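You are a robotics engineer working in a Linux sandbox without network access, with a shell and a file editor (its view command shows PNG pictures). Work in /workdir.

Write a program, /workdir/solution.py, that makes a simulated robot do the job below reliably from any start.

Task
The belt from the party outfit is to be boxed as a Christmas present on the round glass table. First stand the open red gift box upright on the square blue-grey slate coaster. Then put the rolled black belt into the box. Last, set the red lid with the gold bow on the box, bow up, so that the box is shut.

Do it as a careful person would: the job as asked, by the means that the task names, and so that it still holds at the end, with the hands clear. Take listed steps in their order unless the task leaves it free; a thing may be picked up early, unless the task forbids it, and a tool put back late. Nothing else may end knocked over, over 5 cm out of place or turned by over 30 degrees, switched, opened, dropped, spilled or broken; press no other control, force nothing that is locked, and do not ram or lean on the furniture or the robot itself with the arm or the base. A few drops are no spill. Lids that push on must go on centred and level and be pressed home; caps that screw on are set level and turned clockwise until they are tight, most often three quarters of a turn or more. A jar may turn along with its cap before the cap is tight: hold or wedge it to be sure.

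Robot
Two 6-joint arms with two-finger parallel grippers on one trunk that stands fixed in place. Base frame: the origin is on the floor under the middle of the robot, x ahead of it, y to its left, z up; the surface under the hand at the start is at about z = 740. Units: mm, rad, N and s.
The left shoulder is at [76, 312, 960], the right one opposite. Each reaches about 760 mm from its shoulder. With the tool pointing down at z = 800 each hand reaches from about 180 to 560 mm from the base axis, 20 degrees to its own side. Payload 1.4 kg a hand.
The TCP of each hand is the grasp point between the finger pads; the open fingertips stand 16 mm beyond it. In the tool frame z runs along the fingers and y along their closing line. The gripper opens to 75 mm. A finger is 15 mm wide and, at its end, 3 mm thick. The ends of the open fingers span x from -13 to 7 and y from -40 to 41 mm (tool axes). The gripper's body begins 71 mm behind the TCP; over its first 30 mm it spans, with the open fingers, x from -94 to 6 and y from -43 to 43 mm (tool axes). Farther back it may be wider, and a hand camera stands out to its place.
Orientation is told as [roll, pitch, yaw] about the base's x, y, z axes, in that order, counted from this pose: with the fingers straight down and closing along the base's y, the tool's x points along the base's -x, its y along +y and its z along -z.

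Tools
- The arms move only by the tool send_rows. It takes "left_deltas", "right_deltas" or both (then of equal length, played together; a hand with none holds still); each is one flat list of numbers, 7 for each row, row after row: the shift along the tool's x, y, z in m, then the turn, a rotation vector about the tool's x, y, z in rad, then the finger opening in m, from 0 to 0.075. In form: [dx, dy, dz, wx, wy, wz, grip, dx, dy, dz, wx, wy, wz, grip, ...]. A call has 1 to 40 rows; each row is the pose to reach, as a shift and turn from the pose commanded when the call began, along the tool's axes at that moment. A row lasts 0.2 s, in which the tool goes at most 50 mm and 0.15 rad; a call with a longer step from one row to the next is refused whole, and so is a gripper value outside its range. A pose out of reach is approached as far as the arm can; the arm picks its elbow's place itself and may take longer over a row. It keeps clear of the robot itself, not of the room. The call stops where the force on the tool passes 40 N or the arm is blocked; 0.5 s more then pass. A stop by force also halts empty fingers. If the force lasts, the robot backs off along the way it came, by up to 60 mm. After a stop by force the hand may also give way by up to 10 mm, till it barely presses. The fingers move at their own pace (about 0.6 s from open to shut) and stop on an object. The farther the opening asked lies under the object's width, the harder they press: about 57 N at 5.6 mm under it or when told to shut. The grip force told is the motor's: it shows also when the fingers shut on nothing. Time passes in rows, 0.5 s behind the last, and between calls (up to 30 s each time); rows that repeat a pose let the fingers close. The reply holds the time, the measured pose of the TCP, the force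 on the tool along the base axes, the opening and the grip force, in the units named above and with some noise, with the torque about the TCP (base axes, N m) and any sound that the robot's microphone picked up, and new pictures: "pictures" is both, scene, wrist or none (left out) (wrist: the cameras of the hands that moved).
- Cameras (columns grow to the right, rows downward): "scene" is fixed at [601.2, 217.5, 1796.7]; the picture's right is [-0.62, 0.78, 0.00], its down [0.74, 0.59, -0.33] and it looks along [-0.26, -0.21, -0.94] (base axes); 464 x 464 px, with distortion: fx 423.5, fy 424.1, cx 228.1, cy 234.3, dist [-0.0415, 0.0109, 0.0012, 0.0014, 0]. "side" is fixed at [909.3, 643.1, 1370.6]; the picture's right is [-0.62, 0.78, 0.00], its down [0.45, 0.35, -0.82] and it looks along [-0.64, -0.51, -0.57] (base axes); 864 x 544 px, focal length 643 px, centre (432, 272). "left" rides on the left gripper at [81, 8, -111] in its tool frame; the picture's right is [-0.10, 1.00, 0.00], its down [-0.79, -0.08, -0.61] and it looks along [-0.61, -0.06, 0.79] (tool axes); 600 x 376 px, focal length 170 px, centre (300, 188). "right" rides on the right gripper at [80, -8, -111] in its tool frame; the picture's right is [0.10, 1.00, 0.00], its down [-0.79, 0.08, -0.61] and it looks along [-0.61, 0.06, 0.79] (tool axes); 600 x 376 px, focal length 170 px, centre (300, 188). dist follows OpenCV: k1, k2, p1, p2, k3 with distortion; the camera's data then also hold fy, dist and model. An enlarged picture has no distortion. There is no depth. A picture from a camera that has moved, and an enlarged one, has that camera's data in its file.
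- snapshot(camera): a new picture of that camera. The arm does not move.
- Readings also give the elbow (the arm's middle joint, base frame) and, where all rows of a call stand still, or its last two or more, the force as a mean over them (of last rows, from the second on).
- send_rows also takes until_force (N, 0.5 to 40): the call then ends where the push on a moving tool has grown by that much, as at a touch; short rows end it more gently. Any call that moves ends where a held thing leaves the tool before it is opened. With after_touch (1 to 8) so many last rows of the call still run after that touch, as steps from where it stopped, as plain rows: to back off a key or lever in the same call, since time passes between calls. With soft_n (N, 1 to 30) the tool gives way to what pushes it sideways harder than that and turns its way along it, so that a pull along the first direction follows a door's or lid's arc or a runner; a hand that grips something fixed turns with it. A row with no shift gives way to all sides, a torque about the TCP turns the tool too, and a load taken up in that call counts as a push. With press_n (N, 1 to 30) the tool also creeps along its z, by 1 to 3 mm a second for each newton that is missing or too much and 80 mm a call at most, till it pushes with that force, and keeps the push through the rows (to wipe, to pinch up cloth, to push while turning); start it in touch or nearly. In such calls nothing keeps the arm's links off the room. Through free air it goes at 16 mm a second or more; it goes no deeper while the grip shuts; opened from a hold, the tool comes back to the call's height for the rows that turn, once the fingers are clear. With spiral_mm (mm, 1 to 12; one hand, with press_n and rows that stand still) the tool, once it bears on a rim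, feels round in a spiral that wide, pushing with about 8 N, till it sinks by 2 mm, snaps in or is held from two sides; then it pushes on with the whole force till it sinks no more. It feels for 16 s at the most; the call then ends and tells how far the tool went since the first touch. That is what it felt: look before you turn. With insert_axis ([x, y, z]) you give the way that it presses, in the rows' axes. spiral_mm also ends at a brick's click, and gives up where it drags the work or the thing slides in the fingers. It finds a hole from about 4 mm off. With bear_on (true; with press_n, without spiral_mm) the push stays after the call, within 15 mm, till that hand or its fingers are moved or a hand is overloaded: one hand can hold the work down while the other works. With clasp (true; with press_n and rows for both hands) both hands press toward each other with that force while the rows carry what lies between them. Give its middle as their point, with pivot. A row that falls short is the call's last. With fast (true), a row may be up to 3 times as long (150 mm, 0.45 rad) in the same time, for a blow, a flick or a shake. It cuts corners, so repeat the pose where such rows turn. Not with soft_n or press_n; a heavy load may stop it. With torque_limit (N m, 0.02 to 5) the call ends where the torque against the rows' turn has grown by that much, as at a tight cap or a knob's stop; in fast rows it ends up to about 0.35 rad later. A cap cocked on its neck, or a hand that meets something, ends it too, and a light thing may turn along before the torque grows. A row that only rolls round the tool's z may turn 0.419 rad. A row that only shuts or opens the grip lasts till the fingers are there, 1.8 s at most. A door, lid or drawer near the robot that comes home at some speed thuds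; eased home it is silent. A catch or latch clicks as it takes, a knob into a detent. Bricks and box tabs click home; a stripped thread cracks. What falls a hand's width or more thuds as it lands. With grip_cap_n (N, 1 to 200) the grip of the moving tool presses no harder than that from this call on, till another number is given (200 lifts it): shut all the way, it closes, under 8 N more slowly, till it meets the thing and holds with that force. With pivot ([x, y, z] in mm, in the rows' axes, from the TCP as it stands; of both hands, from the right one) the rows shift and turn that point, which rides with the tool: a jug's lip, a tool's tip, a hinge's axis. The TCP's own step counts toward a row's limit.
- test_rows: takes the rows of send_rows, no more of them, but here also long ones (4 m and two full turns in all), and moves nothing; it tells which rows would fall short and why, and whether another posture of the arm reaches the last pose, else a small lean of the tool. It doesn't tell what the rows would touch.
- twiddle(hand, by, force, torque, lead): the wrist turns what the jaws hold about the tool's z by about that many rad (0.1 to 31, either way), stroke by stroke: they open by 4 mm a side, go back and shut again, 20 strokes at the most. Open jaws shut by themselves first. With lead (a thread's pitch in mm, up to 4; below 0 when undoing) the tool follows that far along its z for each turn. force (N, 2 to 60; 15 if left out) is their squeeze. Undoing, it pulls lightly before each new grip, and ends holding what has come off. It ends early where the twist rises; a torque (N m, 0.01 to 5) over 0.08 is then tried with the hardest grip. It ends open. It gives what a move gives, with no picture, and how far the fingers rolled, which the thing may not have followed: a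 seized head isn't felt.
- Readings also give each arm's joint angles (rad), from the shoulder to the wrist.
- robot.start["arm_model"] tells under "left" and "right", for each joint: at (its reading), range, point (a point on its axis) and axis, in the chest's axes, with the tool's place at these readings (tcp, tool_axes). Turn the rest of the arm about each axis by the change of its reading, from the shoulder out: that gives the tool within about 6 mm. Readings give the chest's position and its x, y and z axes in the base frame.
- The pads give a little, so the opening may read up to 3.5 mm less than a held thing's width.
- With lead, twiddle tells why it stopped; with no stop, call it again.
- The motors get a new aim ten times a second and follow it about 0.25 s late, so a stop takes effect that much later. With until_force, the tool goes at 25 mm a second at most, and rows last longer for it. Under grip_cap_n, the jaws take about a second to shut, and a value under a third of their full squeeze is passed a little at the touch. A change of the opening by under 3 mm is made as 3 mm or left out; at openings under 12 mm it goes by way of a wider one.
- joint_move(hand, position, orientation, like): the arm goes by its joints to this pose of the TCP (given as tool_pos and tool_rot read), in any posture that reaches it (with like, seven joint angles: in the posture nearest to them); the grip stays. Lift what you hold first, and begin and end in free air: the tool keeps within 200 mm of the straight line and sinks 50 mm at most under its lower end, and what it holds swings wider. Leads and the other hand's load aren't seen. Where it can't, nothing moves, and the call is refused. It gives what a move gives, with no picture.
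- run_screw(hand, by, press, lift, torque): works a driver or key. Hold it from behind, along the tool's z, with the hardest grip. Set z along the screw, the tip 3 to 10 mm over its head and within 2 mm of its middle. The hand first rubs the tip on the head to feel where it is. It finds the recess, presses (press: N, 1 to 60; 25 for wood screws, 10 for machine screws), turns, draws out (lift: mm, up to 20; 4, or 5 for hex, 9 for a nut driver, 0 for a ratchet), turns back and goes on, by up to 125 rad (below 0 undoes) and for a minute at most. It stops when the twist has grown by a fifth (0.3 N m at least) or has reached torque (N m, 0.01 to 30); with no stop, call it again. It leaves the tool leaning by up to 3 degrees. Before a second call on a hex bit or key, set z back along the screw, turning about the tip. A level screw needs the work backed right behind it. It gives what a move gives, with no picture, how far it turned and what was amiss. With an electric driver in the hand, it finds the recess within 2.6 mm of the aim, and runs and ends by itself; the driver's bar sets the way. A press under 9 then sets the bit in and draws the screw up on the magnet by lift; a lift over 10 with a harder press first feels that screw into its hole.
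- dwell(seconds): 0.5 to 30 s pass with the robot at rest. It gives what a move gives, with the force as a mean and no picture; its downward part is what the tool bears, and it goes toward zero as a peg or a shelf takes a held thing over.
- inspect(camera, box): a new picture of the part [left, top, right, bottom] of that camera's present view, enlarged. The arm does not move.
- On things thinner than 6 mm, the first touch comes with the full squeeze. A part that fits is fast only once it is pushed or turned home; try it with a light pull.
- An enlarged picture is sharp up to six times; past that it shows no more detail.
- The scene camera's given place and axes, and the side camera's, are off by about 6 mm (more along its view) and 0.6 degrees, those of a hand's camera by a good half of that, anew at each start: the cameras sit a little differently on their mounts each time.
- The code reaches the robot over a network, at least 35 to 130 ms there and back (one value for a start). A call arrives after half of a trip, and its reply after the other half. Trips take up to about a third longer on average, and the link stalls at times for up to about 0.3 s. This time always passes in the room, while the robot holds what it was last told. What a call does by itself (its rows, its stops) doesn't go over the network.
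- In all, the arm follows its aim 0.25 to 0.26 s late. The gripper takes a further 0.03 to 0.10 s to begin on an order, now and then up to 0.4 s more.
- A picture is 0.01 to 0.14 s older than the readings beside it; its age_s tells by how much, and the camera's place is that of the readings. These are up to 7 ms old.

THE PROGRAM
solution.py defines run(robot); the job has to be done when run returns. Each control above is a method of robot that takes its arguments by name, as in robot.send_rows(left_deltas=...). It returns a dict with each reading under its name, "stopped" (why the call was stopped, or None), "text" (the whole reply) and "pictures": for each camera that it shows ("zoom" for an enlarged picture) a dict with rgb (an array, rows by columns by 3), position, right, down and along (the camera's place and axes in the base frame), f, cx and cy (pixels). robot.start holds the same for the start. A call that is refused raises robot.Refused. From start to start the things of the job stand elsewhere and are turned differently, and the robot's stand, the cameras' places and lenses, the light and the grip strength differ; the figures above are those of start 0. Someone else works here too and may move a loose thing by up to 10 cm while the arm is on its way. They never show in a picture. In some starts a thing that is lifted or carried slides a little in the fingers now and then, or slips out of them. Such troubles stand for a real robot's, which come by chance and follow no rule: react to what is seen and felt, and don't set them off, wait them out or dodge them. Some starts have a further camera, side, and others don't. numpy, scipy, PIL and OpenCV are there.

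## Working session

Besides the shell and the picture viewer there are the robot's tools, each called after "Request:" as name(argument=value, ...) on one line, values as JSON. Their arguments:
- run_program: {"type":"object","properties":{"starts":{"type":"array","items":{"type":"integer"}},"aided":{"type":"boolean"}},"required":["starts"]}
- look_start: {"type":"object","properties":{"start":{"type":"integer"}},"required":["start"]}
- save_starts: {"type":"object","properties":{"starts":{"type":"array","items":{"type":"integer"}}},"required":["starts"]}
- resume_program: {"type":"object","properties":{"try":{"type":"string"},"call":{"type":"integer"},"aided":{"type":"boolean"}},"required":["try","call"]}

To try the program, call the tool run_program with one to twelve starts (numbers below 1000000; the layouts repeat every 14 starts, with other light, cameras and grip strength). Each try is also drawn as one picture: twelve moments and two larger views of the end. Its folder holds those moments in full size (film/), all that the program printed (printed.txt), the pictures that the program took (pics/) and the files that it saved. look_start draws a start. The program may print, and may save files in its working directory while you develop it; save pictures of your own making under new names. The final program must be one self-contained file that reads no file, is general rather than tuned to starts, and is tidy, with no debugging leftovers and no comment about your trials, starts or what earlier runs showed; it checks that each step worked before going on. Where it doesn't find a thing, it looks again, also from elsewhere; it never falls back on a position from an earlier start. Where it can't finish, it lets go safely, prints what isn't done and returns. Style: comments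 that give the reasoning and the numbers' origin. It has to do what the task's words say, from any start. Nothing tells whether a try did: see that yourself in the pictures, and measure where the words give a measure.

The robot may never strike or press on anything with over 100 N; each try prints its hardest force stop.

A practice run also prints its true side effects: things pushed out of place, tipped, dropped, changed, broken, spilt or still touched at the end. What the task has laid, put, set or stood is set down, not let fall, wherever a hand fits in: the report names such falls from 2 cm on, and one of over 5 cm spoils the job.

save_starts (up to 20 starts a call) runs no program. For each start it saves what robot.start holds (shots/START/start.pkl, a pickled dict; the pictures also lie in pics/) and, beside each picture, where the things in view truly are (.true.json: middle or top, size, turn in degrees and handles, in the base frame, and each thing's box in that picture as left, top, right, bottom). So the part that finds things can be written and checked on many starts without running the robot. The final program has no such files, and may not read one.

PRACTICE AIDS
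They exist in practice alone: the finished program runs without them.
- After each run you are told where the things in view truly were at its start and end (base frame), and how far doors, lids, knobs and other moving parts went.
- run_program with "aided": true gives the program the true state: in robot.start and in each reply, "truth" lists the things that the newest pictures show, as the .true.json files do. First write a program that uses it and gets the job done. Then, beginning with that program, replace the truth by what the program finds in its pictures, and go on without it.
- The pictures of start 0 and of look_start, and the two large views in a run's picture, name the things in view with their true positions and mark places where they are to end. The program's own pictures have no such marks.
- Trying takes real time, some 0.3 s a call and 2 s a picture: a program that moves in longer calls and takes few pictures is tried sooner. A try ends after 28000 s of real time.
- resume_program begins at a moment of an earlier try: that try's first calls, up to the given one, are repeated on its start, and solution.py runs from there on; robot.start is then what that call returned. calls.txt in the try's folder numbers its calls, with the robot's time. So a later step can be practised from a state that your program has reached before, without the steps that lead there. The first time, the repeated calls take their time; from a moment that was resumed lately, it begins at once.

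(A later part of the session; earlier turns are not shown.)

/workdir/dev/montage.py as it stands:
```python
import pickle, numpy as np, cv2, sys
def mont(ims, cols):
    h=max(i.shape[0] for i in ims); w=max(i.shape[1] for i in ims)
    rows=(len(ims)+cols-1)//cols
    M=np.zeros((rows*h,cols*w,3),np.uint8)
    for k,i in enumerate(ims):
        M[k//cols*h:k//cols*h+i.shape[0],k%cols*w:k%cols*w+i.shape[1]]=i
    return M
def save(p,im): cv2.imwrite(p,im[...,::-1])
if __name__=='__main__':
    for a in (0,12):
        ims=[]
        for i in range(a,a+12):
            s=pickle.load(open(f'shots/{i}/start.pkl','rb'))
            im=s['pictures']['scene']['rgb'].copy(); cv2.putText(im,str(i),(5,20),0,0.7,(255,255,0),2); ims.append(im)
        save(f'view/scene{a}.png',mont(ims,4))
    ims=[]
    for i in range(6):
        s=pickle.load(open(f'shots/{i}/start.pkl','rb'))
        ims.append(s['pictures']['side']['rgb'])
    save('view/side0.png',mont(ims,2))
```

```bash
mkdir -p /workdir/src; cd /workdir; cat > src/a_geom.py <<'E'
import cv2
import numpy as np
from scipy import ndimage
from scipy.spatial.transform import Rotation

DEG = np.pi / 180
UP = np.array([0.0, 0.0, 1.0])
DOWNWARD = np.diag([-1.0, 1.0, -1.0])   # tool axes at orientation [0, 0, 0]


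class GiveUp(Exception):
    """The job cannot be carried on; the text says why."""


# ---------------------------------------------------------------- poses (4 x 4, mm)

def pose(p=(0, 0, 0), R=None):
    T = np.eye(4)
    T[:3, 3] = p
    if R is not None:
        T[:3, :3] = R
    return T


def turn(vector):
    return cv2.Rodrigues(np.asarray(vector, float))[0]


def turn_vector(R):
    return Rotation.from_matrix(R[:3, :3]).as_rotvec()


def about_z(angle):
    c, s = np.cos(angle), np.sin(angle)
    return np.array([[c, -s, 0], [s, c, 0], [0, 0, 1.0]])


def about_y(angle):
    c, s = np.cos(angle), np.sin(angle)
    return np.array([[c, 0, s], [0, 1.0, 0], [-s, 0, c]])


def about_x(angle):
    c, s = np.cos(angle), np.sin(angle)
    return np.array([[1.0, 0, 0], [0, c, -s], [0, s, c]])


def inv(T):
    return pose(-T[:3, :3].T @ T[:3, 3], T[:3, :3].T)


def apply(T, points):
    return np.asarray(points, float) @ T[:3, :3].T + T[:3, 3]


def shifted(T, shift):
    return pose(T[:3, 3] + shift, T[:3, :3])


def raised(T, dz):
    return shifted(T, UP * dz)


def between(A, B, s):
    R = A[:3, :3] @ turn(s * turn_vector(A[:3, :3].T @ B[:3, :3]))
    return pose((1 - s) * A[:3, 3] + s * B[:3, 3], R)


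def gap(A, B):
    """Distance (mm) and angle (rad) between two poses."""
    cosine = (np.sum(A[:3, :3] * B[:3, :3]) - 1) / 2
    return np.linalg.norm(A[:3, 3] - B[:3, 3]), np.arccos(np.clip(cosine, -1, 1))


def yaw_of(T):
    return np.arctan2(T[1, 0] - T[0, 1], T[0, 0] + T[1, 1])


def tilt_of(T):
    return np.arccos(np.clip(T[2, 2], -1, 1))


def wrap(angle, period=2 * np.pi):
    return (angle + period / 2) % period - period / 2


def unit(v):
    return v / (np.linalg.norm(v, axis=-1, keepdims=True) + 1e-12)


def tool_axes(heading, pitch=0.0, lean=0.0):
    """Fingers down, swung by `pitch` toward `heading` and by `lean` to the left of it."""
    return about_z(heading) @ about_x(lean) @ about_y(-pitch) @ DOWNWARD

E
cat > src/b_arm.py <<'E'

# ---------------------------------------------------------------- the arms

# Link lengths of robot.start["arm_model"]. Joint angles are counted here alike for both
# arms: base turn, three pitches, wrist swing, roll.
SHOULDER_OUT, UPPER_ARM, WRIST_DROP = 20.0, 264.0, 74.0
FOREARM, FOREARM_RISE = np.hypot(245.0, 60.0), np.arctan2(60.0, 245.0)
WRIST_IN_TOOL = np.array([-44.0, 0.0, -166.3])      # where the last two axes cross


class Chain:
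    """Forward and inverse kinematics of one arm."""

    def __init__(self, name, start):
        model = start["arm_model"][name]
        self.base = np.array(start["chest position"]) + [*model["point"][0][:2], 0.0]
        mirror = -1.0 if name == "left" else 1.0
        self.sign = np.array([mirror, 1, 1, 1, -mirror, -mirror])
        self.zero = np.array([0, 0, np.pi / 2, np.pi / 2, np.pi / 2, 0])
        ends = np.delete(np.array(model["range"]), 2, axis=0)
        self.low, self.high = np.sort((ends.T - self.zero) * self.sign, axis=0)

    def from_reading(self, angles):
        return (np.delete(np.array(angles, float), 2) - self.zero) * self.sign

    def joints(self, q):
        """Places of shoulder, elbow, wrist pitch axis and wrist crossing."""
        out = np.array([np.cos(q[0]), np.sin(q[0]), 0.0])
        fore, hand = FOREARM_RISE - q[1] - q[2], q[1] + q[2] + q[3]
        shoulder = self.base + SHOULDER_OUT * out
        elbow = shoulder + UPPER_ARM * (np.sin(q[1]) * out + np.cos(q[1]) * UP)
        wrist = elbow + FOREARM * (np.cos(fore) * out + np.sin(fore) * UP)
        return np.array([shoulder, elbow, wrist,
                         wrist - WRIST_DROP * (np.sin(hand) * out + np.cos(hand) * UP)])

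    def forward(self, q):
        R = about_z(q[0]) @ about_y(q[1] + q[2] + q[3]) @ about_x(q[4]) @ about_z(q[5]) @ DOWNWARD
        return pose(self.joints(q)[3] - R @ WRIST_IN_TOOL, R)

    def inverse(self, T):
        """Joint angles (elbow up) and how far the nearest of them is from its end, in rad."""
        cross = apply(T, WRIST_IN_TOOL) - self.base
        base_turn = np.arctan2(cross[1], cross[0])
        M = about_z(-base_turn) @ T[:3, :3] @ DOWNWARD
        hand, swing = np.arctan2(M[0, 2], M[2, 2]), -np.arcsin(np.clip(M[1, 2], -1, 1))
        out = np.hypot(*cross[:2]) - SHOULDER_OUT + WRIST_DROP * np.sin(hand)
        up = cross[2] + WRIST_DROP * np.cos(hand)
        cosine = (out ** 2 + up ** 2 - UPPER_ARM ** 2 - FOREARM ** 2) / (2 * UPPER_ARM * FOREARM)
        bend = np.arccos(np.clip(cosine, -1, 1))
        shoulder = np.arctan2(out, up) - np.arctan2(FOREARM * np.sin(bend), UPPER_ARM + FOREARM * np.cos(bend))
        elbow = bend - np.pi / 2 + FOREARM_RISE
        q = np.array([base_turn, shoulder, elbow, hand - shoulder - elbow, swing, np.arctan2(M[1, 0], M[1, 1])])
        # A nearly straight elbow counts as an end: there the hand can't be steered in and out.
        stretch = bend - 0.3 if cosine < 1 else 0.7 - cosine
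        return q, min(np.min(q - self.low), np.min(self.high - q), stretch)

    def margin(self, T):
        return self.inverse(T)[1]

E
cat > dev/k1.py <<'E'
exec(open('src/a_geom.py').read()); exec(open('src/b_arm.py').read())
import pickle
np.set_printoptions(precision=3,suppress=True,linewidth=160)
for i in (0,1,7):
  s=pickle.load(open(f'shots/{i}/start.pkl','rb'))
  for h in ('left','right'):
    c=Chain(h,s); q=c.from_reading(s[h+'_joint angles']); T=c.forward(q)
    print(h,q,T[:3,3],s[h+'_tool_pos'],Rotation.from_matrix(T[:3,:3]@DOWNWARD).as_euler('xyz'),s[h+'_tool_rot'],c.inverse(T))
c=Chain('right',s); print(c.low,c.high)
T=c.forward(c.from_reading([0.073, 0.34, 0.0, 2.475, 0.023, 1.593, 0.073])); print(T[:3,3],Rotation.from_matrix(T[:3,:3]@DOWNWARD).as_euler('xyz'))
for z in (785,830,880,920):
  for hd in (0,45,90):
    out=[]
    for p in (0,10,20,30,40,50,60,70):
        r=[r for r in range(100,800,2) if c.margin(pose(c.base*[1,1,0]+[r,0,z],tool_axes(hd*DEG,p*DEG)))>0.03]
        out.append((p,r[0],r[-1]) if r else None)
    print(z,hd,out)
E
python3 dev/k1.py
```

```text
left [ 0.658  0.075 -0.005 -0.079  0.01  -0.656] [ 244.672  478.774 1025.716] [244.6, 478.9, 1025.8] [ 0.013 -0.001  0.002] [0.012, 0.0, 0.001] (array([ 0.658,  0.075, -0.005, -0.079,  0.01 , -0.656]), np.float64(0.04388999999999872))
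right [ 0.696  0.152 -0.105 -0.053 -0.002 -0.693] [ 253.171 -102.476 1028.882] [253.4, -102.4, 1028.5] [ 0.002 -0.006  0.003] [0.002, -0.005, 0.003] (array([ 0.696,  0.152, -0.105, -0.053, -0.002, -0.693]), np.float64(0.017890000000000322))
left [ 0.731  0.072 -0.007 -0.072  0.01  -0.73 ] [ 230.103  494.034 1026.822] [229.8, 494.2, 1027.0] [0.012 0.002 0.001] [0.012, 0.001, 0.002] (array([ 0.731,  0.072, -0.007, -0.072,  0.01 , -0.73 ]), np.float64(0.03689000000000027))
right [-0.003  0.468  0.057 -0.524  0.005  0.005] [ 396.916 -300.533  884.249] [396.2, -300.5, 884.6] [0.005 0.001 0.002] [0.005, 0.002, 0.002] (array([-0.003,  0.468,  0.057, -0.524,  0.005,  0.005]), np.float64(0.4888900000000005))
left [-0.155  0.079 -0.016 -0.06  -0.007  0.155] [ 300.586  254.373 1027.582] [300.5, 254.1, 1027.6] [-0.006  0.004 -0.   ] [-0.006, 0.003, 0.0] (array([-0.155,  0.079, -0.016, -0.06 , -0.007,  0.155]), np.float64(0.024890000000000925))
right [ 0.003  0.464  0.035 -0.513 -0.005  0.003] [ 401.144 -299.974  890.704] [401.6, -299.7, 890.4] [-0.005 -0.014  0.006] [-0.005, -0.014, 0.009] (array([ 0.003,  0.464,  0.035, -0.513, -0.005,  0.003]), np.float64(0.47789000000000037))
[-2.583 -1.536 -1.536 -3.107 -1.536 -2.059] [ 3.019  2.059  1.484 -0.035  1.536  2.059]
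[ 332.647 -280.539  753.728] [ 0.001 -0.304 -0.004]
785 0 [(0, 100, 480), (10, 100, 522), (20, 126, 564), (30, 178, 608), (40, 226, 648), (50, 268, 684), (60, 298, 714), (70, 392, 736)]
785 45 [(0, 100, 492), (10, 100, 522), (20, 110, 552), (30, 136, 582), (40, 156, 610), (50, 164, 638), (60, 140, 662), (70, 172, 680)]
785 90 [(0, 100, 522), (10, 100, 524), (20, 100, 522), (30, 106, 518), (40, 194, 512), (50, 314, 500), None, None]
830 0 [(0, 100, 472), (10, 100, 514), (20, 100, 556), (30, 100, 600), (40, 184, 642), (50, 248, 680), (60, 296, 714), (70, 324, 738)]
830 45 [(0, 100, 484), (10, 100, 514), (20, 100, 544), (30, 100, 574), (40, 100, 604), (50, 108, 632), (60, 140, 660), (70, 172, 682)]
830 90 [(0, 100, 514), (10, 100, 516), (20, 100, 514), (30, 106, 510), (40, 194, 504), (50, 314, 490), None, None]
880 0 [(0, 100, 458), (10, 100, 500), (20, 100, 544), (30, 100, 588), (40, 102, 632), (50, 148, 672), (60, 256, 708), (70, 314, 738)]
880 45 [(0, 100, 470), (10, 100, 500), (20, 100, 530), (30, 100, 562), (40, 100, 592), (50, 108, 624), (60, 140, 652), (70, 172, 678)]
880 90 [(0, 100, 500), (10, 100, 500), (20, 100, 500), (30, 106, 494), (40, 194, 482), (50, 314, 460), None, None]
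920 0 [(0, 100, 436), (10, 100, 484), (20, 100, 528), (30, 100, 574), (40, 100, 618), (50, 128, 662), (60, 174, 700), (70, 272, 732)]
920 45 [(0, 100, 448), (10, 100, 484), (20, 100, 514), (30, 100, 546), (40, 100, 580), (50, 110, 612), (60, 140, 644), (70, 172, 672)]
920 90 [(0, 100, 478), (10, 100, 478), (20, 100, 474), (30, 106, 466), (40, 194, 450), (50, 314, 416), None, None]
```

```bash
cd /workdir; cat > src/c_hand.py <<'E'

class Hand:
    """One arm with its gripper: keeps the commanded pose and the newest readings."""

    def __init__(self, robot, name):
        self.robot, self.name = robot, name
        self.chain = Chain(name, robot.start)
        self.take(robot.start)
        self.aim = self.read.copy()
        self.opening = 75.0

    def take(self, reply):
        get = lambda key: np.array(reply[f"{self.name}_{key}"], float)
        self.read = pose(get("tool_pos"), Rotation.from_euler("xyz", get("tool_rot")).as_matrix() @ DOWNWARD)
        self.q = self.chain.from_reading(get("joint angles"))
        self.force, self.width, self.squeeze = get("ft_force"), float(get("grip_width")), float(get("finger_force"))
        self.reply = reply

    def play(self, poses, opening=None, **options):
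        """Runs through the poses, a row each. True if nothing cut the motion short."""
        if opening is not None:
            self.opening = opening
        for first in range(0, len(poses), 40):
            part, back = poses[first:first + 40], inv(self.aim)
            rows = [[*(back @ T)[:3, 3] / 1000, *turn_vector(back @ T), self.opening / 1000] for T in part]
            reply = self.robot.send_rows(**{f"{self.name}_deltas": np.ravel(rows).tolist()}, **options)
            self.take(reply)
            if reply["stopped"] or "out of reach" in reply["text"]:
                # The robot has put its aim on the path, as far along as the tool got.
                path = [self.aim] + part
                steps = [between(a, b, s) for a, b in zip(path, path[1:]) for s in np.linspace(0, 1, 21)]
                self.aim = min(steps, key=lambda T: np.dot(gap(T, self.read), [1, 100]))
                return False
            self.aim = part[-1]
        return True

    def line(self, targets, step=30.0, angle=0.1):
        """Rows along straight lines through the targets, easing in and out."""
        rows, last = [], self.aim
        for T in targets:
            far, turned = gap(last, T)
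            count = max(1, int(np.ceil(1.4 * max(far / step, turned / angle))))
            s = np.arange(1, count + 1) / count
            rows += [between(last, T, k) for k in s - 0.35 * np.sin(2 * np.pi * s) / (2 * np.pi)]
            last = T
        return rows

    def move(self, *targets, step=30.0, angle=0.1, opening=None, **options):
        return self.play(self.line(targets, step, angle), opening, **options)

    def grip(self, opening, **options):
        return self.play([self.aim], opening, **options)

E
cat > dev/build.sh <<'E'
#!/bin/bash
# usage: build.sh main.py  -> concatenates src parts and the given main
cd /workdir; cat src/[a-y]_*.py "$@" > solution.py; python3 -m py_compile solution.py
E
chmod +x dev/build.sh
cat > dev/t1.py <<'E'
def proj(p,X):
    c=np.asarray(X,float)-p['position']; z=c@p['along']
    return p['cx']+p['f']*(c@p['right'])/z, p['cy']+p['f']*(c@p['down'])/z, z
def zoom(robot,cam,X,r):
    p=robot.snapshot(camera=cam)['pictures'][cam]
    u,v,z=proj(p,X); r=p['f']*r/z
    H,W=p['rgb'].shape[:2]
    return robot.inspect(camera=cam,box=[int(max(0,u-r)),int(max(0,v-r)),int(min(W,u+r)),int(min(H,v+r))])
def run(robot):
    L,R=Hand(robot,'left'),Hand(robot,'right')
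    th={t['name']:t for t in robot.start['truth'] if 'centre' in t}
    # gripper from the side: left hand looks at right hand
    R.move(pose([400,-60,930],tool_axes(0)),opening=45)
    L.move(pose([330,330,950],tool_axes(-0.5,0.5)),pose([400,200,930],tool_axes(-np.pi/2,1.0)),pictures='wrist')
    print(L.read,R.read)
    zoom(robot,'left',[410,-60,1000],150)
    zoom(robot,'side',[410,-60,1000],150)
    R.move(pose([400,-60,930],tool_axes(np.pi/2)),opening=45); print(R.read)
    zoom(robot,'left',[410,-60,1000],150)
    zoom(robot,'side',[410,-60,1000],150)
    L.move(pose([330,330,950],tool_axes(-0.5,0.5)))
    lid=np.array(th['gift box lid']['centre']); y=th['gift box lid']['yaw']*DEG
    R.move(pose(lid+[-40,20,90],tool_axes(y,0.8)),opening=75,pictures='wrist')
    zoom(robot,'right',lid,100)
    zoom(robot,'side',lid+[0,0,10],60)
    zoom(robot,'right',lid+[0,0,15],40)
    box=np.array(th['gift box']['centre']); y=wrap(th['gift box']['yaw']*DEG,np.pi/2)
    L.move(pose(box+[-80,30,130],tool_axes(y,0.5)),pictures='wrist')
    zoom(robot,'left',box,110)
    zoom(robot,'left',box+about_z(y)@[-65,65,49],25)
E
dev/build.sh dev/t1.py
```

```text
(no output)
```

Request:
run_program(starts=[1], aided=true)

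```text
start 1: the program ran to its end; ended at 28 s after 24 calls; force stops 0; side effects: none; picture: runs/005_start1/film.png
truly, at the start (base frame, mm): gift box middle [549.0, 232.0, 788.0], turned 158.0 degrees; slate coaster middle [361.0, 90.0, 742.0], turned 49.0 degrees; rolled belt middle [428.0, -119.0, 759.0], turned 116.0 degrees; gift box top [549.0, 232.0, 744.0], turned 158.0 degrees; gift box lid middle [631.0, -112.0, 766.0], turned -24.0 degrees
truly, at the end (base frame, mm): gift box middle [549.0, 232.0, 788.0], turned 158.0 degrees; slate coaster middle [361.0, 90.0, 742.0], turned 49.0 degrees; rolled belt middle [428.0, -119.0, 759.0], turned 116.0 degrees; gift box top [549.0, 232.0, 744.0], turned 158.0 degrees; gift box lid middle [631.0, -112.0, 766.0], turned -24.0 degrees
[[-3.17552049e-03  9.99924759e-01  1.18487370e-02  3.98400000e+02]
 [ 5.47844357e-01  1.16520259e-02 -8.36499128e-01  2.01600000e+02]
 [-8.36574250e-01  3.83494360e-03 -5.47840138e-01  9.30800000e+02]
 [ 0.00000000e+00  0.00000000e+00  0.00000000e+00  1.00000000e+00]] [[-9.99995500e-01 -2.99961151e-03 -4.79978800e-05  3.99400000e+02]
 [-2.99999550e-03  9.99867503e-01  1.59992453e-02 -6.09000000e+01]
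 [ 0.00000000e+00  1.59993173e-02 -9.99872003e-01  9.32500000e+02]
 [ 0.00000000e+00  0.00000000e+00  0.00000000e+00  1.00000000e+00]]
[[-1.07959821e-02 -9.99880631e-01 -1.10531142e-02  4.00900000e+02]
 [-9.99929221e-01  1.08504594e-02 -4.88063040e-03 -6.12000000e+01]
 [ 4.99997917e-03  1.09996407e-02 -9.99927001e-01  9.25900000e+02]
 [ 0.00000000e+00  0.00000000e+00  0.00000000e+00  1.00000000e+00]]
```

```bash
cd /workdir; cat > dev/show.py <<'E'
import sys,glob,os; sys.path.insert(0,'/workdir/dev')
from montage import *
# show.py run pattern cols [idx...]
run=sys.argv[1]; run=glob.glob(f'/workdir/runs/{run}*')[0]
fs=sorted(glob.glob(f'{run}/{sys.argv[2]}'))
if len(sys.argv)>4: fs=[fs[int(k)] for k in sys.argv[4:]]
ims=[]
for f in fs:
    i=cv2.imread(f)[...,::-1].copy(); cv2.putText(i,os.path.basename(f)[:-4],(4,14),0,0.5,(0,255,0),1); ims.append(i)
save('/workdir/view/z.png',mont(ims,int(sys.argv[3]))); print(len(fs))
E
python3 dev/show.py 005 'pics/*zoom.png' 2 0 1 2 3; cp view/z.png view/z1.png;  python3 dev/show.py 005 'pics/*zoom.png' 3 4 5 6 7 8
```

```text
4
5
```

View /workdir/view/z1.png

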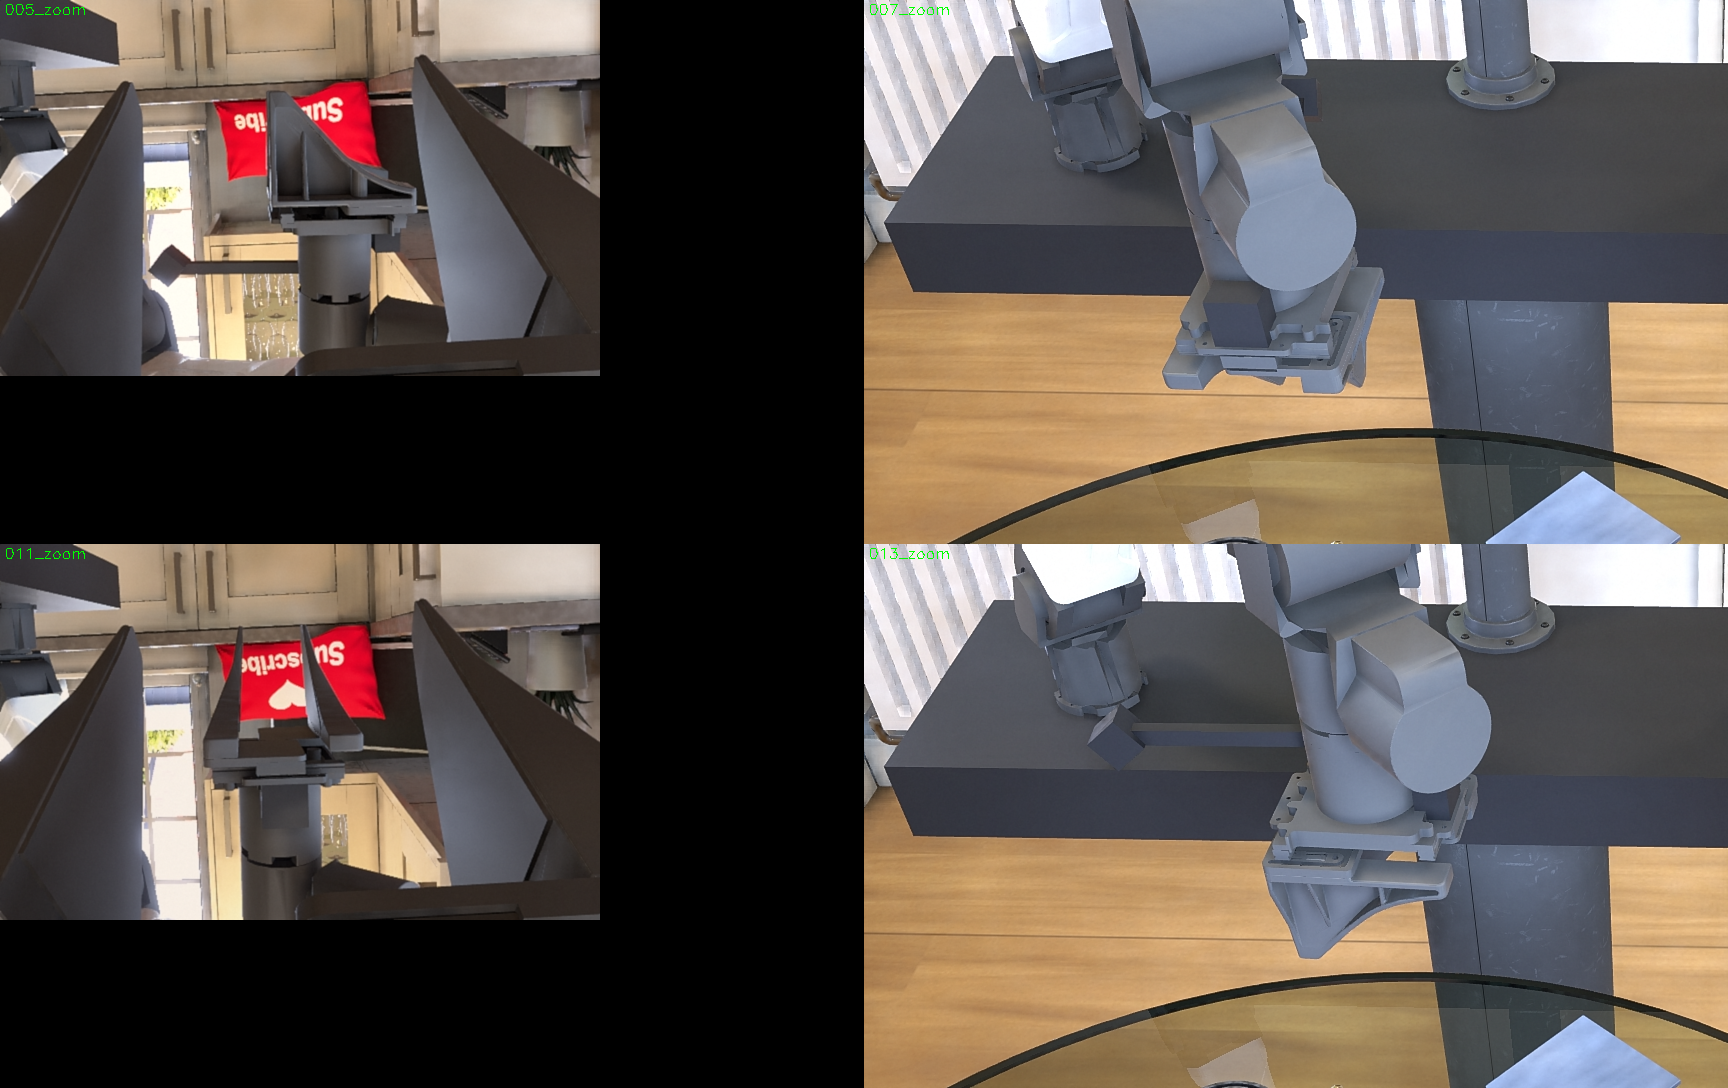

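View /workdir/view/z.png

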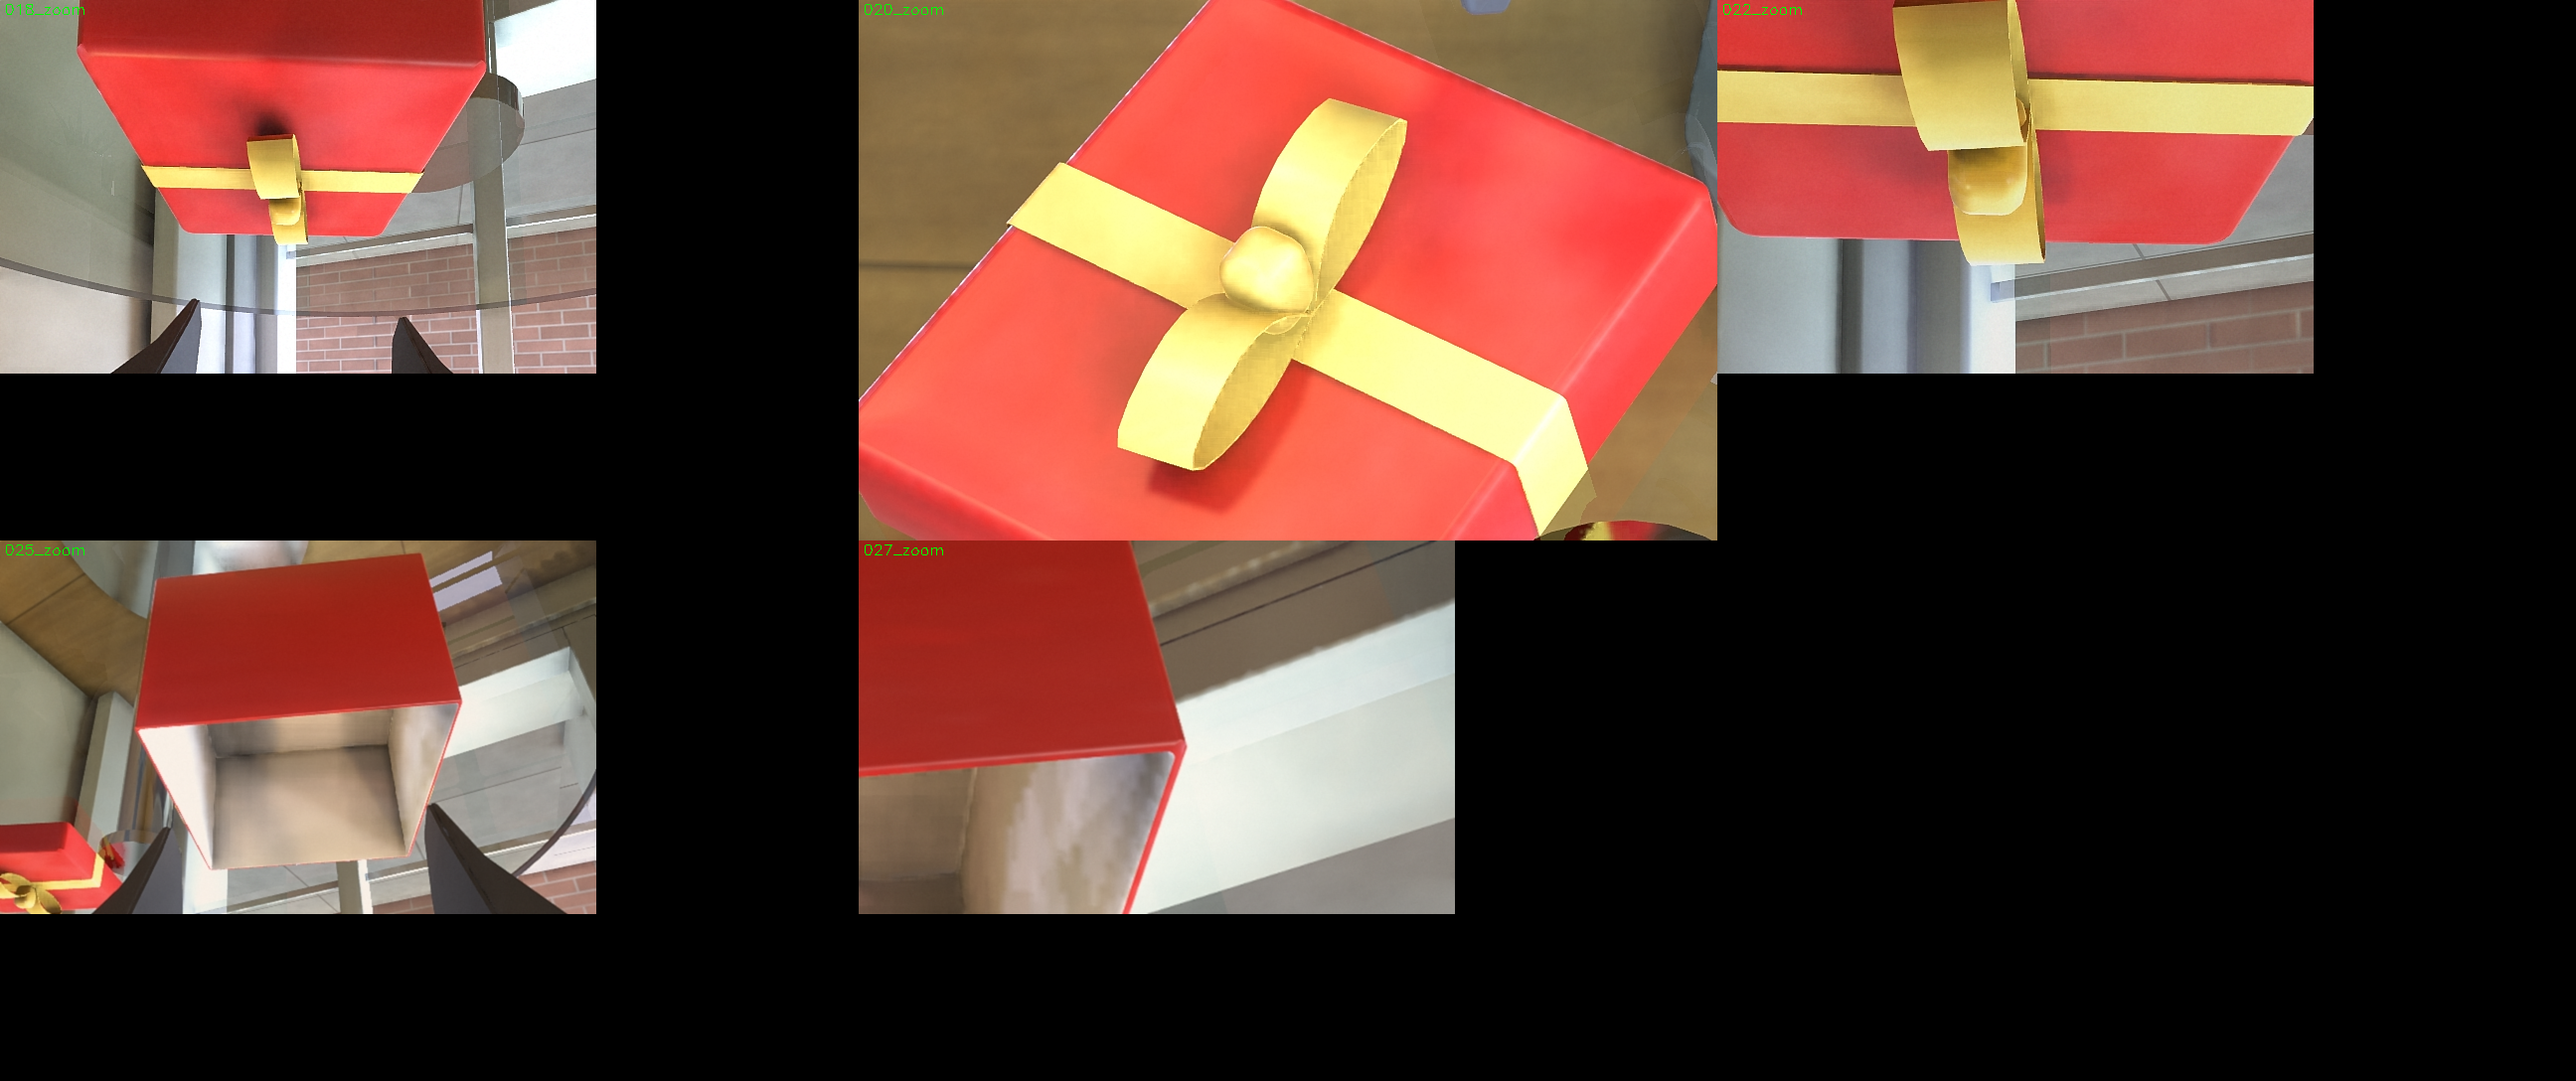

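```bash
cd /workdir; cat > src/d_view.py <<'E'

# ---------------------------------------------------------------- pictures

class View:
    """A picture with its camera. T is the camera's pose, `sigma` how far a fit may move it."""

    def __init__(self, picture, correction=None):
        self.rgb = np.asarray(picture["rgb"], np.float32)
        self.height, self.wide = self.rgb.shape[:2]
        axes = np.column_stack([picture[k] for k in ("right", "down", "along")])
        self.told = pose(picture["position"], Rotation.from_matrix(axes).as_matrix())
        self.T = self.told if correction is None else self.told @ correction
        self.f = np.array([picture["f"], picture.get("fy", picture["f"])], float)
        self.centre = np.array([picture["cx"], picture["cy"]], float)
        self.dist = picture.get("dist")
        self.sigma = None
        self.hidden = None

    def pixels(self, local):
        xy = local[..., :2] / np.maximum(local[..., 2:], 1.0)
        if self.dist is not None:
            k1, k2, p1, p2, k3 = self.dist
            x, y = xy[..., 0], xy[..., 1]
            r2 = np.minimum(x * x + y * y, 2.0)
            radial = 1 + r2 * (k1 + r2 * (k2 + r2 * k3))
            xy = np.stack([x * radial + 2 * p1 * x * y + p2 * (r2 + 2 * x * x),
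                           y * radial + 2 * p2 * x * y + p1 * (r2 + 2 * y * y)], -1)
        return xy * self.f + self.centre

    def project(self, points):
        return self.pixels(apply(inv(self.T), points))

    def depth(self, points):
        return (np.asarray(points) - self.T[:3, 3]) @ self.T[:3, 2]

    def inside(self, uv, border=2):
        return ((uv[..., 0] > border) & (uv[..., 0] < self.wide - border)
                & (uv[..., 1] > border) & (uv[..., 1] < self.height - border))

    def sample(self, uv, image=None):
        """Picture values at uv (rows x columns x 2); pixel centres lie at half numbers."""
        uv = (uv - 0.5).astype(np.float32)
        return cv2.remap(self.rgb if image is None else image, uv[..., 0], uv[..., 1],
                         cv2.INTER_LINEAR, borderMode=cv2.BORDER_REPLICATE)


def redness(rgb):
    """About 0.6 on the red card; under 0.25 on wood, gold, white and grey."""
    return (rgb[..., 0] - rgb[..., 1]) / (rgb[..., 0] + rgb[..., 1] + 20)

E
cat > dev/t2.py <<'E'
import json
def proj(p,X):
    v=View(p); uv=v.project(X); return uv[0],uv[1],v.depth(X)
def zoom(robot,cam,p,X,r):
    u,v,z=proj(p,X); r=p['f']*r/z
    H,W=p['rgb'].shape[:2]
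    try: return robot.inspect(camera=cam,box=[int(max(0,u-r)),int(max(0,v-r)),int(min(W,u+r)),int(min(H,v+r))])['pictures']['zoom']
    except robot.Refused as e: print(e)
def run(robot):
    import pickle
    L,R=Hand(robot,'left'),Hand(robot,'right')
    th={t['name']:t for t in robot.start['truth'] if 'centre' in t}
    D={'truth':th,'start':{k:v for k,v in robot.start.items() if k!='pictures'}}
    for h,s in ((L,1),(R,-1)):
        h.move(pose([*h.aim[:2,3],985],tool_axes(0,0.1)),pose([180,s*390,1000],tool_axes(s*0.5,0.1)),step=45,angle=.14)
    p=robot.snapshot(camera='scene')['pictures']['scene']; D['scene']=p
    for n in ('gift box','gift box lid','slate coaster','rolled belt'):
        if n in th: D[n]=zoom(robot,'scene',p,np.array(th[n]['centre']),115)
    D['hand']=[]
    for h,names in ((L,('gift box','slate coaster')),(R,('rolled belt','gift box lid'))):
        for n in names:
            if n not in th: continue
            c=np.array(th[n]['centre']); d=c-h.chain.base; hd=np.arctan2(d[1],d[0])
            for pitch in np.arange(15,70,5)*DEG:
                A=tool_axes(hd,pitch); T=pose(c+[0,0,(110 if n=='gift box' else 80)]-30*np.array([np.cos(hd),np.sin(hd),0]),A)
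                if n=='slate coaster': T[2,3]=900
                if h.chain.margin(T)>0.05: break
            h.move(raised(h.aim,max(0,900-h.aim[2,3])),raised(T,max(0,900-T[2,3])),T,step=45,angle=.14,pictures='wrist')
            p=h.reply['pictures'][h.name]
            D['hand'].append(dict(hand=h.name,name=n,read=h.read,q=h.q,pic=p,zoom=zoom(robot,h.name,p,c,110)))
        s=1 if h is L else -1
        h.move(raised(h.aim,max(0,900-h.aim[2,3])),pose([180,s*390,1000],tool_axes(s*0.5,0.1)),step=45,angle=.14)
    pickle.dump(D,open('data.pkl','wb'))
E
dev/build.sh dev/t2.py
```

```text
(no output)
```

Request:
run_program(starts=[0,1,2,3,4,5,6,7,8,9,10,11], aided=true)

```text
start 0: the program ran to its end; ended at 24 s after 17 calls; force stops 0; side effects: none; picture: runs/006_start0/film.png
truly, at the start (base frame, mm): gift box middle [577.0, 167.0, 788.0], turned -95.0 degrees; slate coaster middle [418.0, 142.0, 742.0], turned -42.0 degrees; rolled belt middle [326.0, -240.0, 759.0], turned -99.0 degrees; gift box top [577.0, 167.0, 744.0], turned -95.0 degrees; gift box lid middle [517.0, -132.0, 766.0], turned 68.0 degrees
truly, at the end (base frame, mm): gift box middle [577.0, 167.0, 788.0], turned -95.0 degrees; slate coaster middle [418.0, 142.0, 742.0], turned -42.0 degrees; rolled belt middle [326.0, -240.0, 759.0], turned -99.0 degrees; gift box top [577.0, 167.0, 744.0], turned -95.0 degrees; gift box lid middle [517.0, -132.0, 766.0], turned 68.0 degrees

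start 1: the program ran to its end; ended at 25 s after 17 calls; force stops 0; side effects: none; picture: runs/006_start1/film.png
truly, at the start (base frame, mm): gift box middle [549.0, 232.0, 788.0], turned 158.0 degrees; slate coaster middle [361.0, 90.0, 742.0], turned 49.0 degrees; rolled belt middle [428.0, -119.0, 759.0], turned 116.0 degrees; gift box top [549.0, 232.0, 744.0], turned 158.0 degrees; gift box lid middle [631.0, -112.0, 766.0], turned -24.0 degrees
truly, at the end (base frame, mm): gift box middle [624.0, 245.0, 789.0], turned 159.0 degrees; slate coaster middle [361.0, 90.0, 742.0], turned 49.0 degrees; rolled belt middle [428.0, -119.0, 759.0], turned 116.0 degrees; gift box top [624.0, 245.0, 744.0], turned 159.0 degrees; gift box lid middle [631.0, -112.0, 766.0], turned -24.0 degrees

start 2: the program ran to its end; ended at 28 s after 17 calls; force stops 0; side effects: none; picture: runs/006_start2/film.png
truly, at the start (base frame, mm): gift box middle [580.0, 236.0, 788.0], turned 127.0 degrees; slate coaster middle [463.0, 52.0, 742.0], turned 61.0 degrees; rolled belt middle [467.0, -235.0, 759.0], turned -113.0 degrees; gift box top [580.0, 236.0, 744.0], turned 127.0 degrees; gift box lid middle [701.0, -30.0, 766.0], turned -139.0 degrees
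truly, at the end (base frame, mm): gift box middle [580.0, 236.0, 788.0], turned 127.0 degrees; slate coaster middle [463.0, 52.0, 742.0], turned 61.0 degrees; rolled belt middle [467.0, -235.0, 759.0], turned -113.0 degrees; gift box top [580.0, 236.0, 744.0], turned 127.0 degrees; gift box lid middle [701.0, -30.0, 766.0], turned -139.0 degrees

start 3: the program ran to its end; ended at 26 s after 17 calls; force stops 0; side effects: none; picture: runs/006_start3/film.png
truly, at the start (base frame, mm): gift box middle [456.0, 216.0, 788.0], turned 112.0 degrees; slate coaster middle [301.0, -16.0, 742.0], turned 33.0 degrees; rolled belt middle [416.0, -244.0, 759.0], turned 72.0 degrees; gift box top [456.0, 216.0, 744.0], turned 112.0 degrees; gift box lid middle [641.0, -91.0, 766.0], turned 110.0 degrees
truly, at the end (base frame, mm): gift box middle [456.0, 216.0, 788.0], turned 112.0 degrees; slate coaster middle [301.0, -16.0, 742.0], turned 33.0 degrees; rolled belt middle [416.0, -244.0, 759.0], turned 72.0 degrees; gift box top [456.0, 216.0, 744.0], turned 112.0 degrees; gift box lid middle [641.0, -91.0, 766.0], turned 110.0 degrees

start 4: the program ran to its end; ended at 26 s after 17 calls; force stops 0; side effects: none; picture: runs/006_start4/film.png
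truly, at the start (base frame, mm): gift box middle [500.0, 133.0, 788.0], turned -152.0 degrees; slate coaster middle [339.0, 179.0, 742.0], turned 36.0 degrees; rolled belt middle [319.0, -249.0, 759.0], turned -101.0 degrees; gift box top [500.0, 133.0, 744.0], turned -152.0 degrees; gift box lid middle [554.0, -98.0, 766.0], turned 101.0 degrees; grey power bank middle [752.0, -556.0, 914.0], turned -94.0 degrees
truly, at the end (base frame, mm): gift box middle [500.0, 133.0, 788.0], turned -152.0 degrees; slate coaster middle [339.0, 179.0, 742.0], turned 36.0 degrees; rolled belt middle [319.0, -249.0, 759.0], turned -101.0 degrees; gift box top [500.0, 133.0, 744.0], turned -152.0 degrees; gift box lid middle [554.0, -98.0, 766.0], turned 101.0 degrees

start 5: the program ran to its end; ended at 25 s after 17 calls; force stops 0; side effects: none; picture: runs/006_start5/film.png
truly, at the start (base frame, mm): gift box middle [560.0, 175.0, 788.0], turned 89.0 degrees; slate coaster middle [419.0, 77.0, 742.0], turned -86.0 degrees; rolled belt middle [419.0, -248.0, 759.0], turned -164.0 degrees; gift box top [560.0, 175.0, 744.0], turned 89.0 degrees; gift box lid middle [574.0, -32.0, 766.0], turned 45.0 degrees
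truly, at the end (base frame, mm): gift box middle [560.0, 175.0, 788.0], turned 89.0 degrees; slate coaster middle [419.0, 77.0, 742.0], turned -86.0 degrees; rolled belt middle [419.0, -248.0, 759.0], turned -164.0 degrees; gift box top [560.0, 175.0, 744.0], turned 89.0 degrees; gift box lid middle [574.0, -32.0, 766.0], turned 45.0 degrees

start 6: the program ran to its end; ended at 25 s after 17 calls; force stops 0; side effects: none; picture: runs/006_start6/film.png
truly, at the start (base frame, mm): gift box middle [479.0, 196.0, 788.0], turned 126.0 degrees; slate coaster middle [354.0, -11.0, 742.0], turned 106.0 degrees; rolled belt middle [294.0, -220.0, 759.0], turned -7.0 degrees; gift box top [479.0, 196.0, 744.0], turned 126.0 degrees; gift box lid middle [567.0, -147.0, 766.0], turned -173.0 degrees
truly, at the end (base frame, mm): gift box middle [479.0, 196.0, 788.0], turned 126.0 degrees; slate coaster middle [354.0, -11.0, 742.0], turned 106.0 degrees; rolled belt middle [294.0, -220.0, 759.0], turned -7.0 degrees; gift box top [479.0, 196.0, 744.0], turned 126.0 degrees; gift box lid middle [567.0, -147.0, 766.0], turned -173.0 degrees

start 7: the program ran to its end; ended at 27 s after 17 calls; force stops 0; side effects: none; picture: runs/006_start7/film.png
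truly, at the start (base frame, mm): gift box middle [531.0, 282.0, 788.0], turned -20.0 degrees; slate coaster middle [354.0, 168.0, 742.0], turned -102.0 degrees; rolled belt middle [421.0, -210.0, 759.0], turned -172.0 degrees; gift box top [531.0, 282.0, 744.0], turned -20.0 degrees; gift box lid middle [624.0, 31.0, 766.0], turned -180.0 degrees
truly, at the end (base frame, mm): gift box middle [531.0, 282.0, 788.0], turned -20.0 degrees; slate coaster middle [354.0, 168.0, 742.0], turned -102.0 degrees; rolled belt middle [421.0, -210.0, 759.0], turned -172.0 degrees; gift box top [531.0, 282.0, 744.0], turned -20.0 degrees; gift box lid middle [624.0, 31.0, 766.0], turned -180.0 degrees

start 8: the program ran to its end; ended at 27 s after 17 calls; force stops 0; side effects: none; picture: runs/006_start8/film.png
truly, at the start (base frame, mm): gift box middle [682.0, 201.0, 788.0], turned -56.0 degrees; slate coaster middle [383.0, 243.0, 742.0], turned 55.0 degrees; rolled belt middle [427.0, -122.0, 759.0], turned -126.0 degrees; gift box top [682.0, 201.0, 744.0], turned -56.0 degrees; gift box lid middle [654.0, -1.0, 766.0], turned -172.0 degrees
truly, at the end (base frame, mm): gift box middle [682.0, 201.0, 788.0], turned -56.0 degrees; slate coaster middle [383.0, 243.0, 742.0], turned 55.0 degrees; rolled belt middle [427.0, -122.0, 759.0], turned -126.0 degrees; gift box top [682.0, 201.0, 744.0], turned -56.0 degrees; gift box lid middle [654.0, -1.0, 766.0], turned -172.0 degrees

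start 9: the program ran to its end; ended at 25 s after 17 calls; force stops 0; side effects: none; picture: runs/006_start9/film.png
truly, at the start (base frame, mm): gift box middle [533.0, 193.0, 788.0], turned 0.0 degrees; slate coaster middle [325.0, 185.0, 742.0], turned 168.0 degrees; rolled belt middle [330.0, -200.0, 759.0], turned 152.0 degrees; gift box top [533.0, 193.0, 744.0], turned 0.0 degrees; gift box lid middle [578.0, -28.0, 766.0], turned -52.0 degrees
truly, at the end (base frame, mm): gift box middle [467.0, 176.0, 789.0], turned 0.0 degrees; slate coaster middle [325.0, 185.0, 742.0], turned 168.0 degrees; rolled belt middle [330.0, -200.0, 759.0], turned 152.0 degrees; gift box top [467.0, 176.0, 744.0], turned 0.0 degrees; gift box lid middle [578.0, -28.0, 766.0], turned -52.0 degrees

start 10: the program ran to its end; ended at 28 s after 17 calls; force stops 0; side effects: none; picture: runs/006_start10/film.png
truly, at the start (base frame, mm): gift box middle [612.0, 170.0, 788.0], turned 56.0 degrees; slate coaster middle [416.0, 126.0, 742.0], turned 0.0 degrees; rolled belt middle [378.0, -206.0, 759.0], turned -47.0 degrees; gift box top [612.0, 170.0, 744.0], turned 56.0 degrees; gift box lid middle [727.0, -45.0, 766.0], turned -148.0 degrees
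truly, at the end (base frame, mm): gift box middle [612.0, 170.0, 788.0], turned 56.0 degrees; slate coaster middle [416.0, 126.0, 742.0], turned 0.0 degrees; rolled belt middle [378.0, -206.0, 759.0], turned -47.0 degrees; gift box top [612.0, 170.0, 744.0], turned 56.0 degrees; gift box lid middle [727.0, -45.0, 766.0], turned -148.0 degrees

start 11: the program ran to its end; ended at 25 s after 17 calls; force stops 0; side effects: none; picture: runs/006_start11/film.png
truly, at the start (base frame, mm): gift box middle [548.0, 157.0, 788.0], turned -104.0 degrees; slate coaster middle [359.0, 209.0, 742.0], turned 102.0 degrees; rolled belt middle [379.0, -110.0, 759.0], turned -152.0 degrees; gift box top [548.0, 157.0, 744.0], turned -104.0 degrees; gift box lid middle [564.0, -37.0, 766.0], turned 174.0 degrees
truly, at the end (base frame, mm): gift box middle [548.0, 157.0, 788.0], turned -104.0 degrees; slate coaster middle [359.0, 209.0, 742.0], turned 102.0 degrees; rolled belt middle [379.0, -110.0, 759.0], turned -152.0 degrees; gift box top [548.0, 157.0, 744.0], turned -104.0 degrees; gift box lid middle [641.0, -93.0, 766.0], turned 174.0 degrees
```

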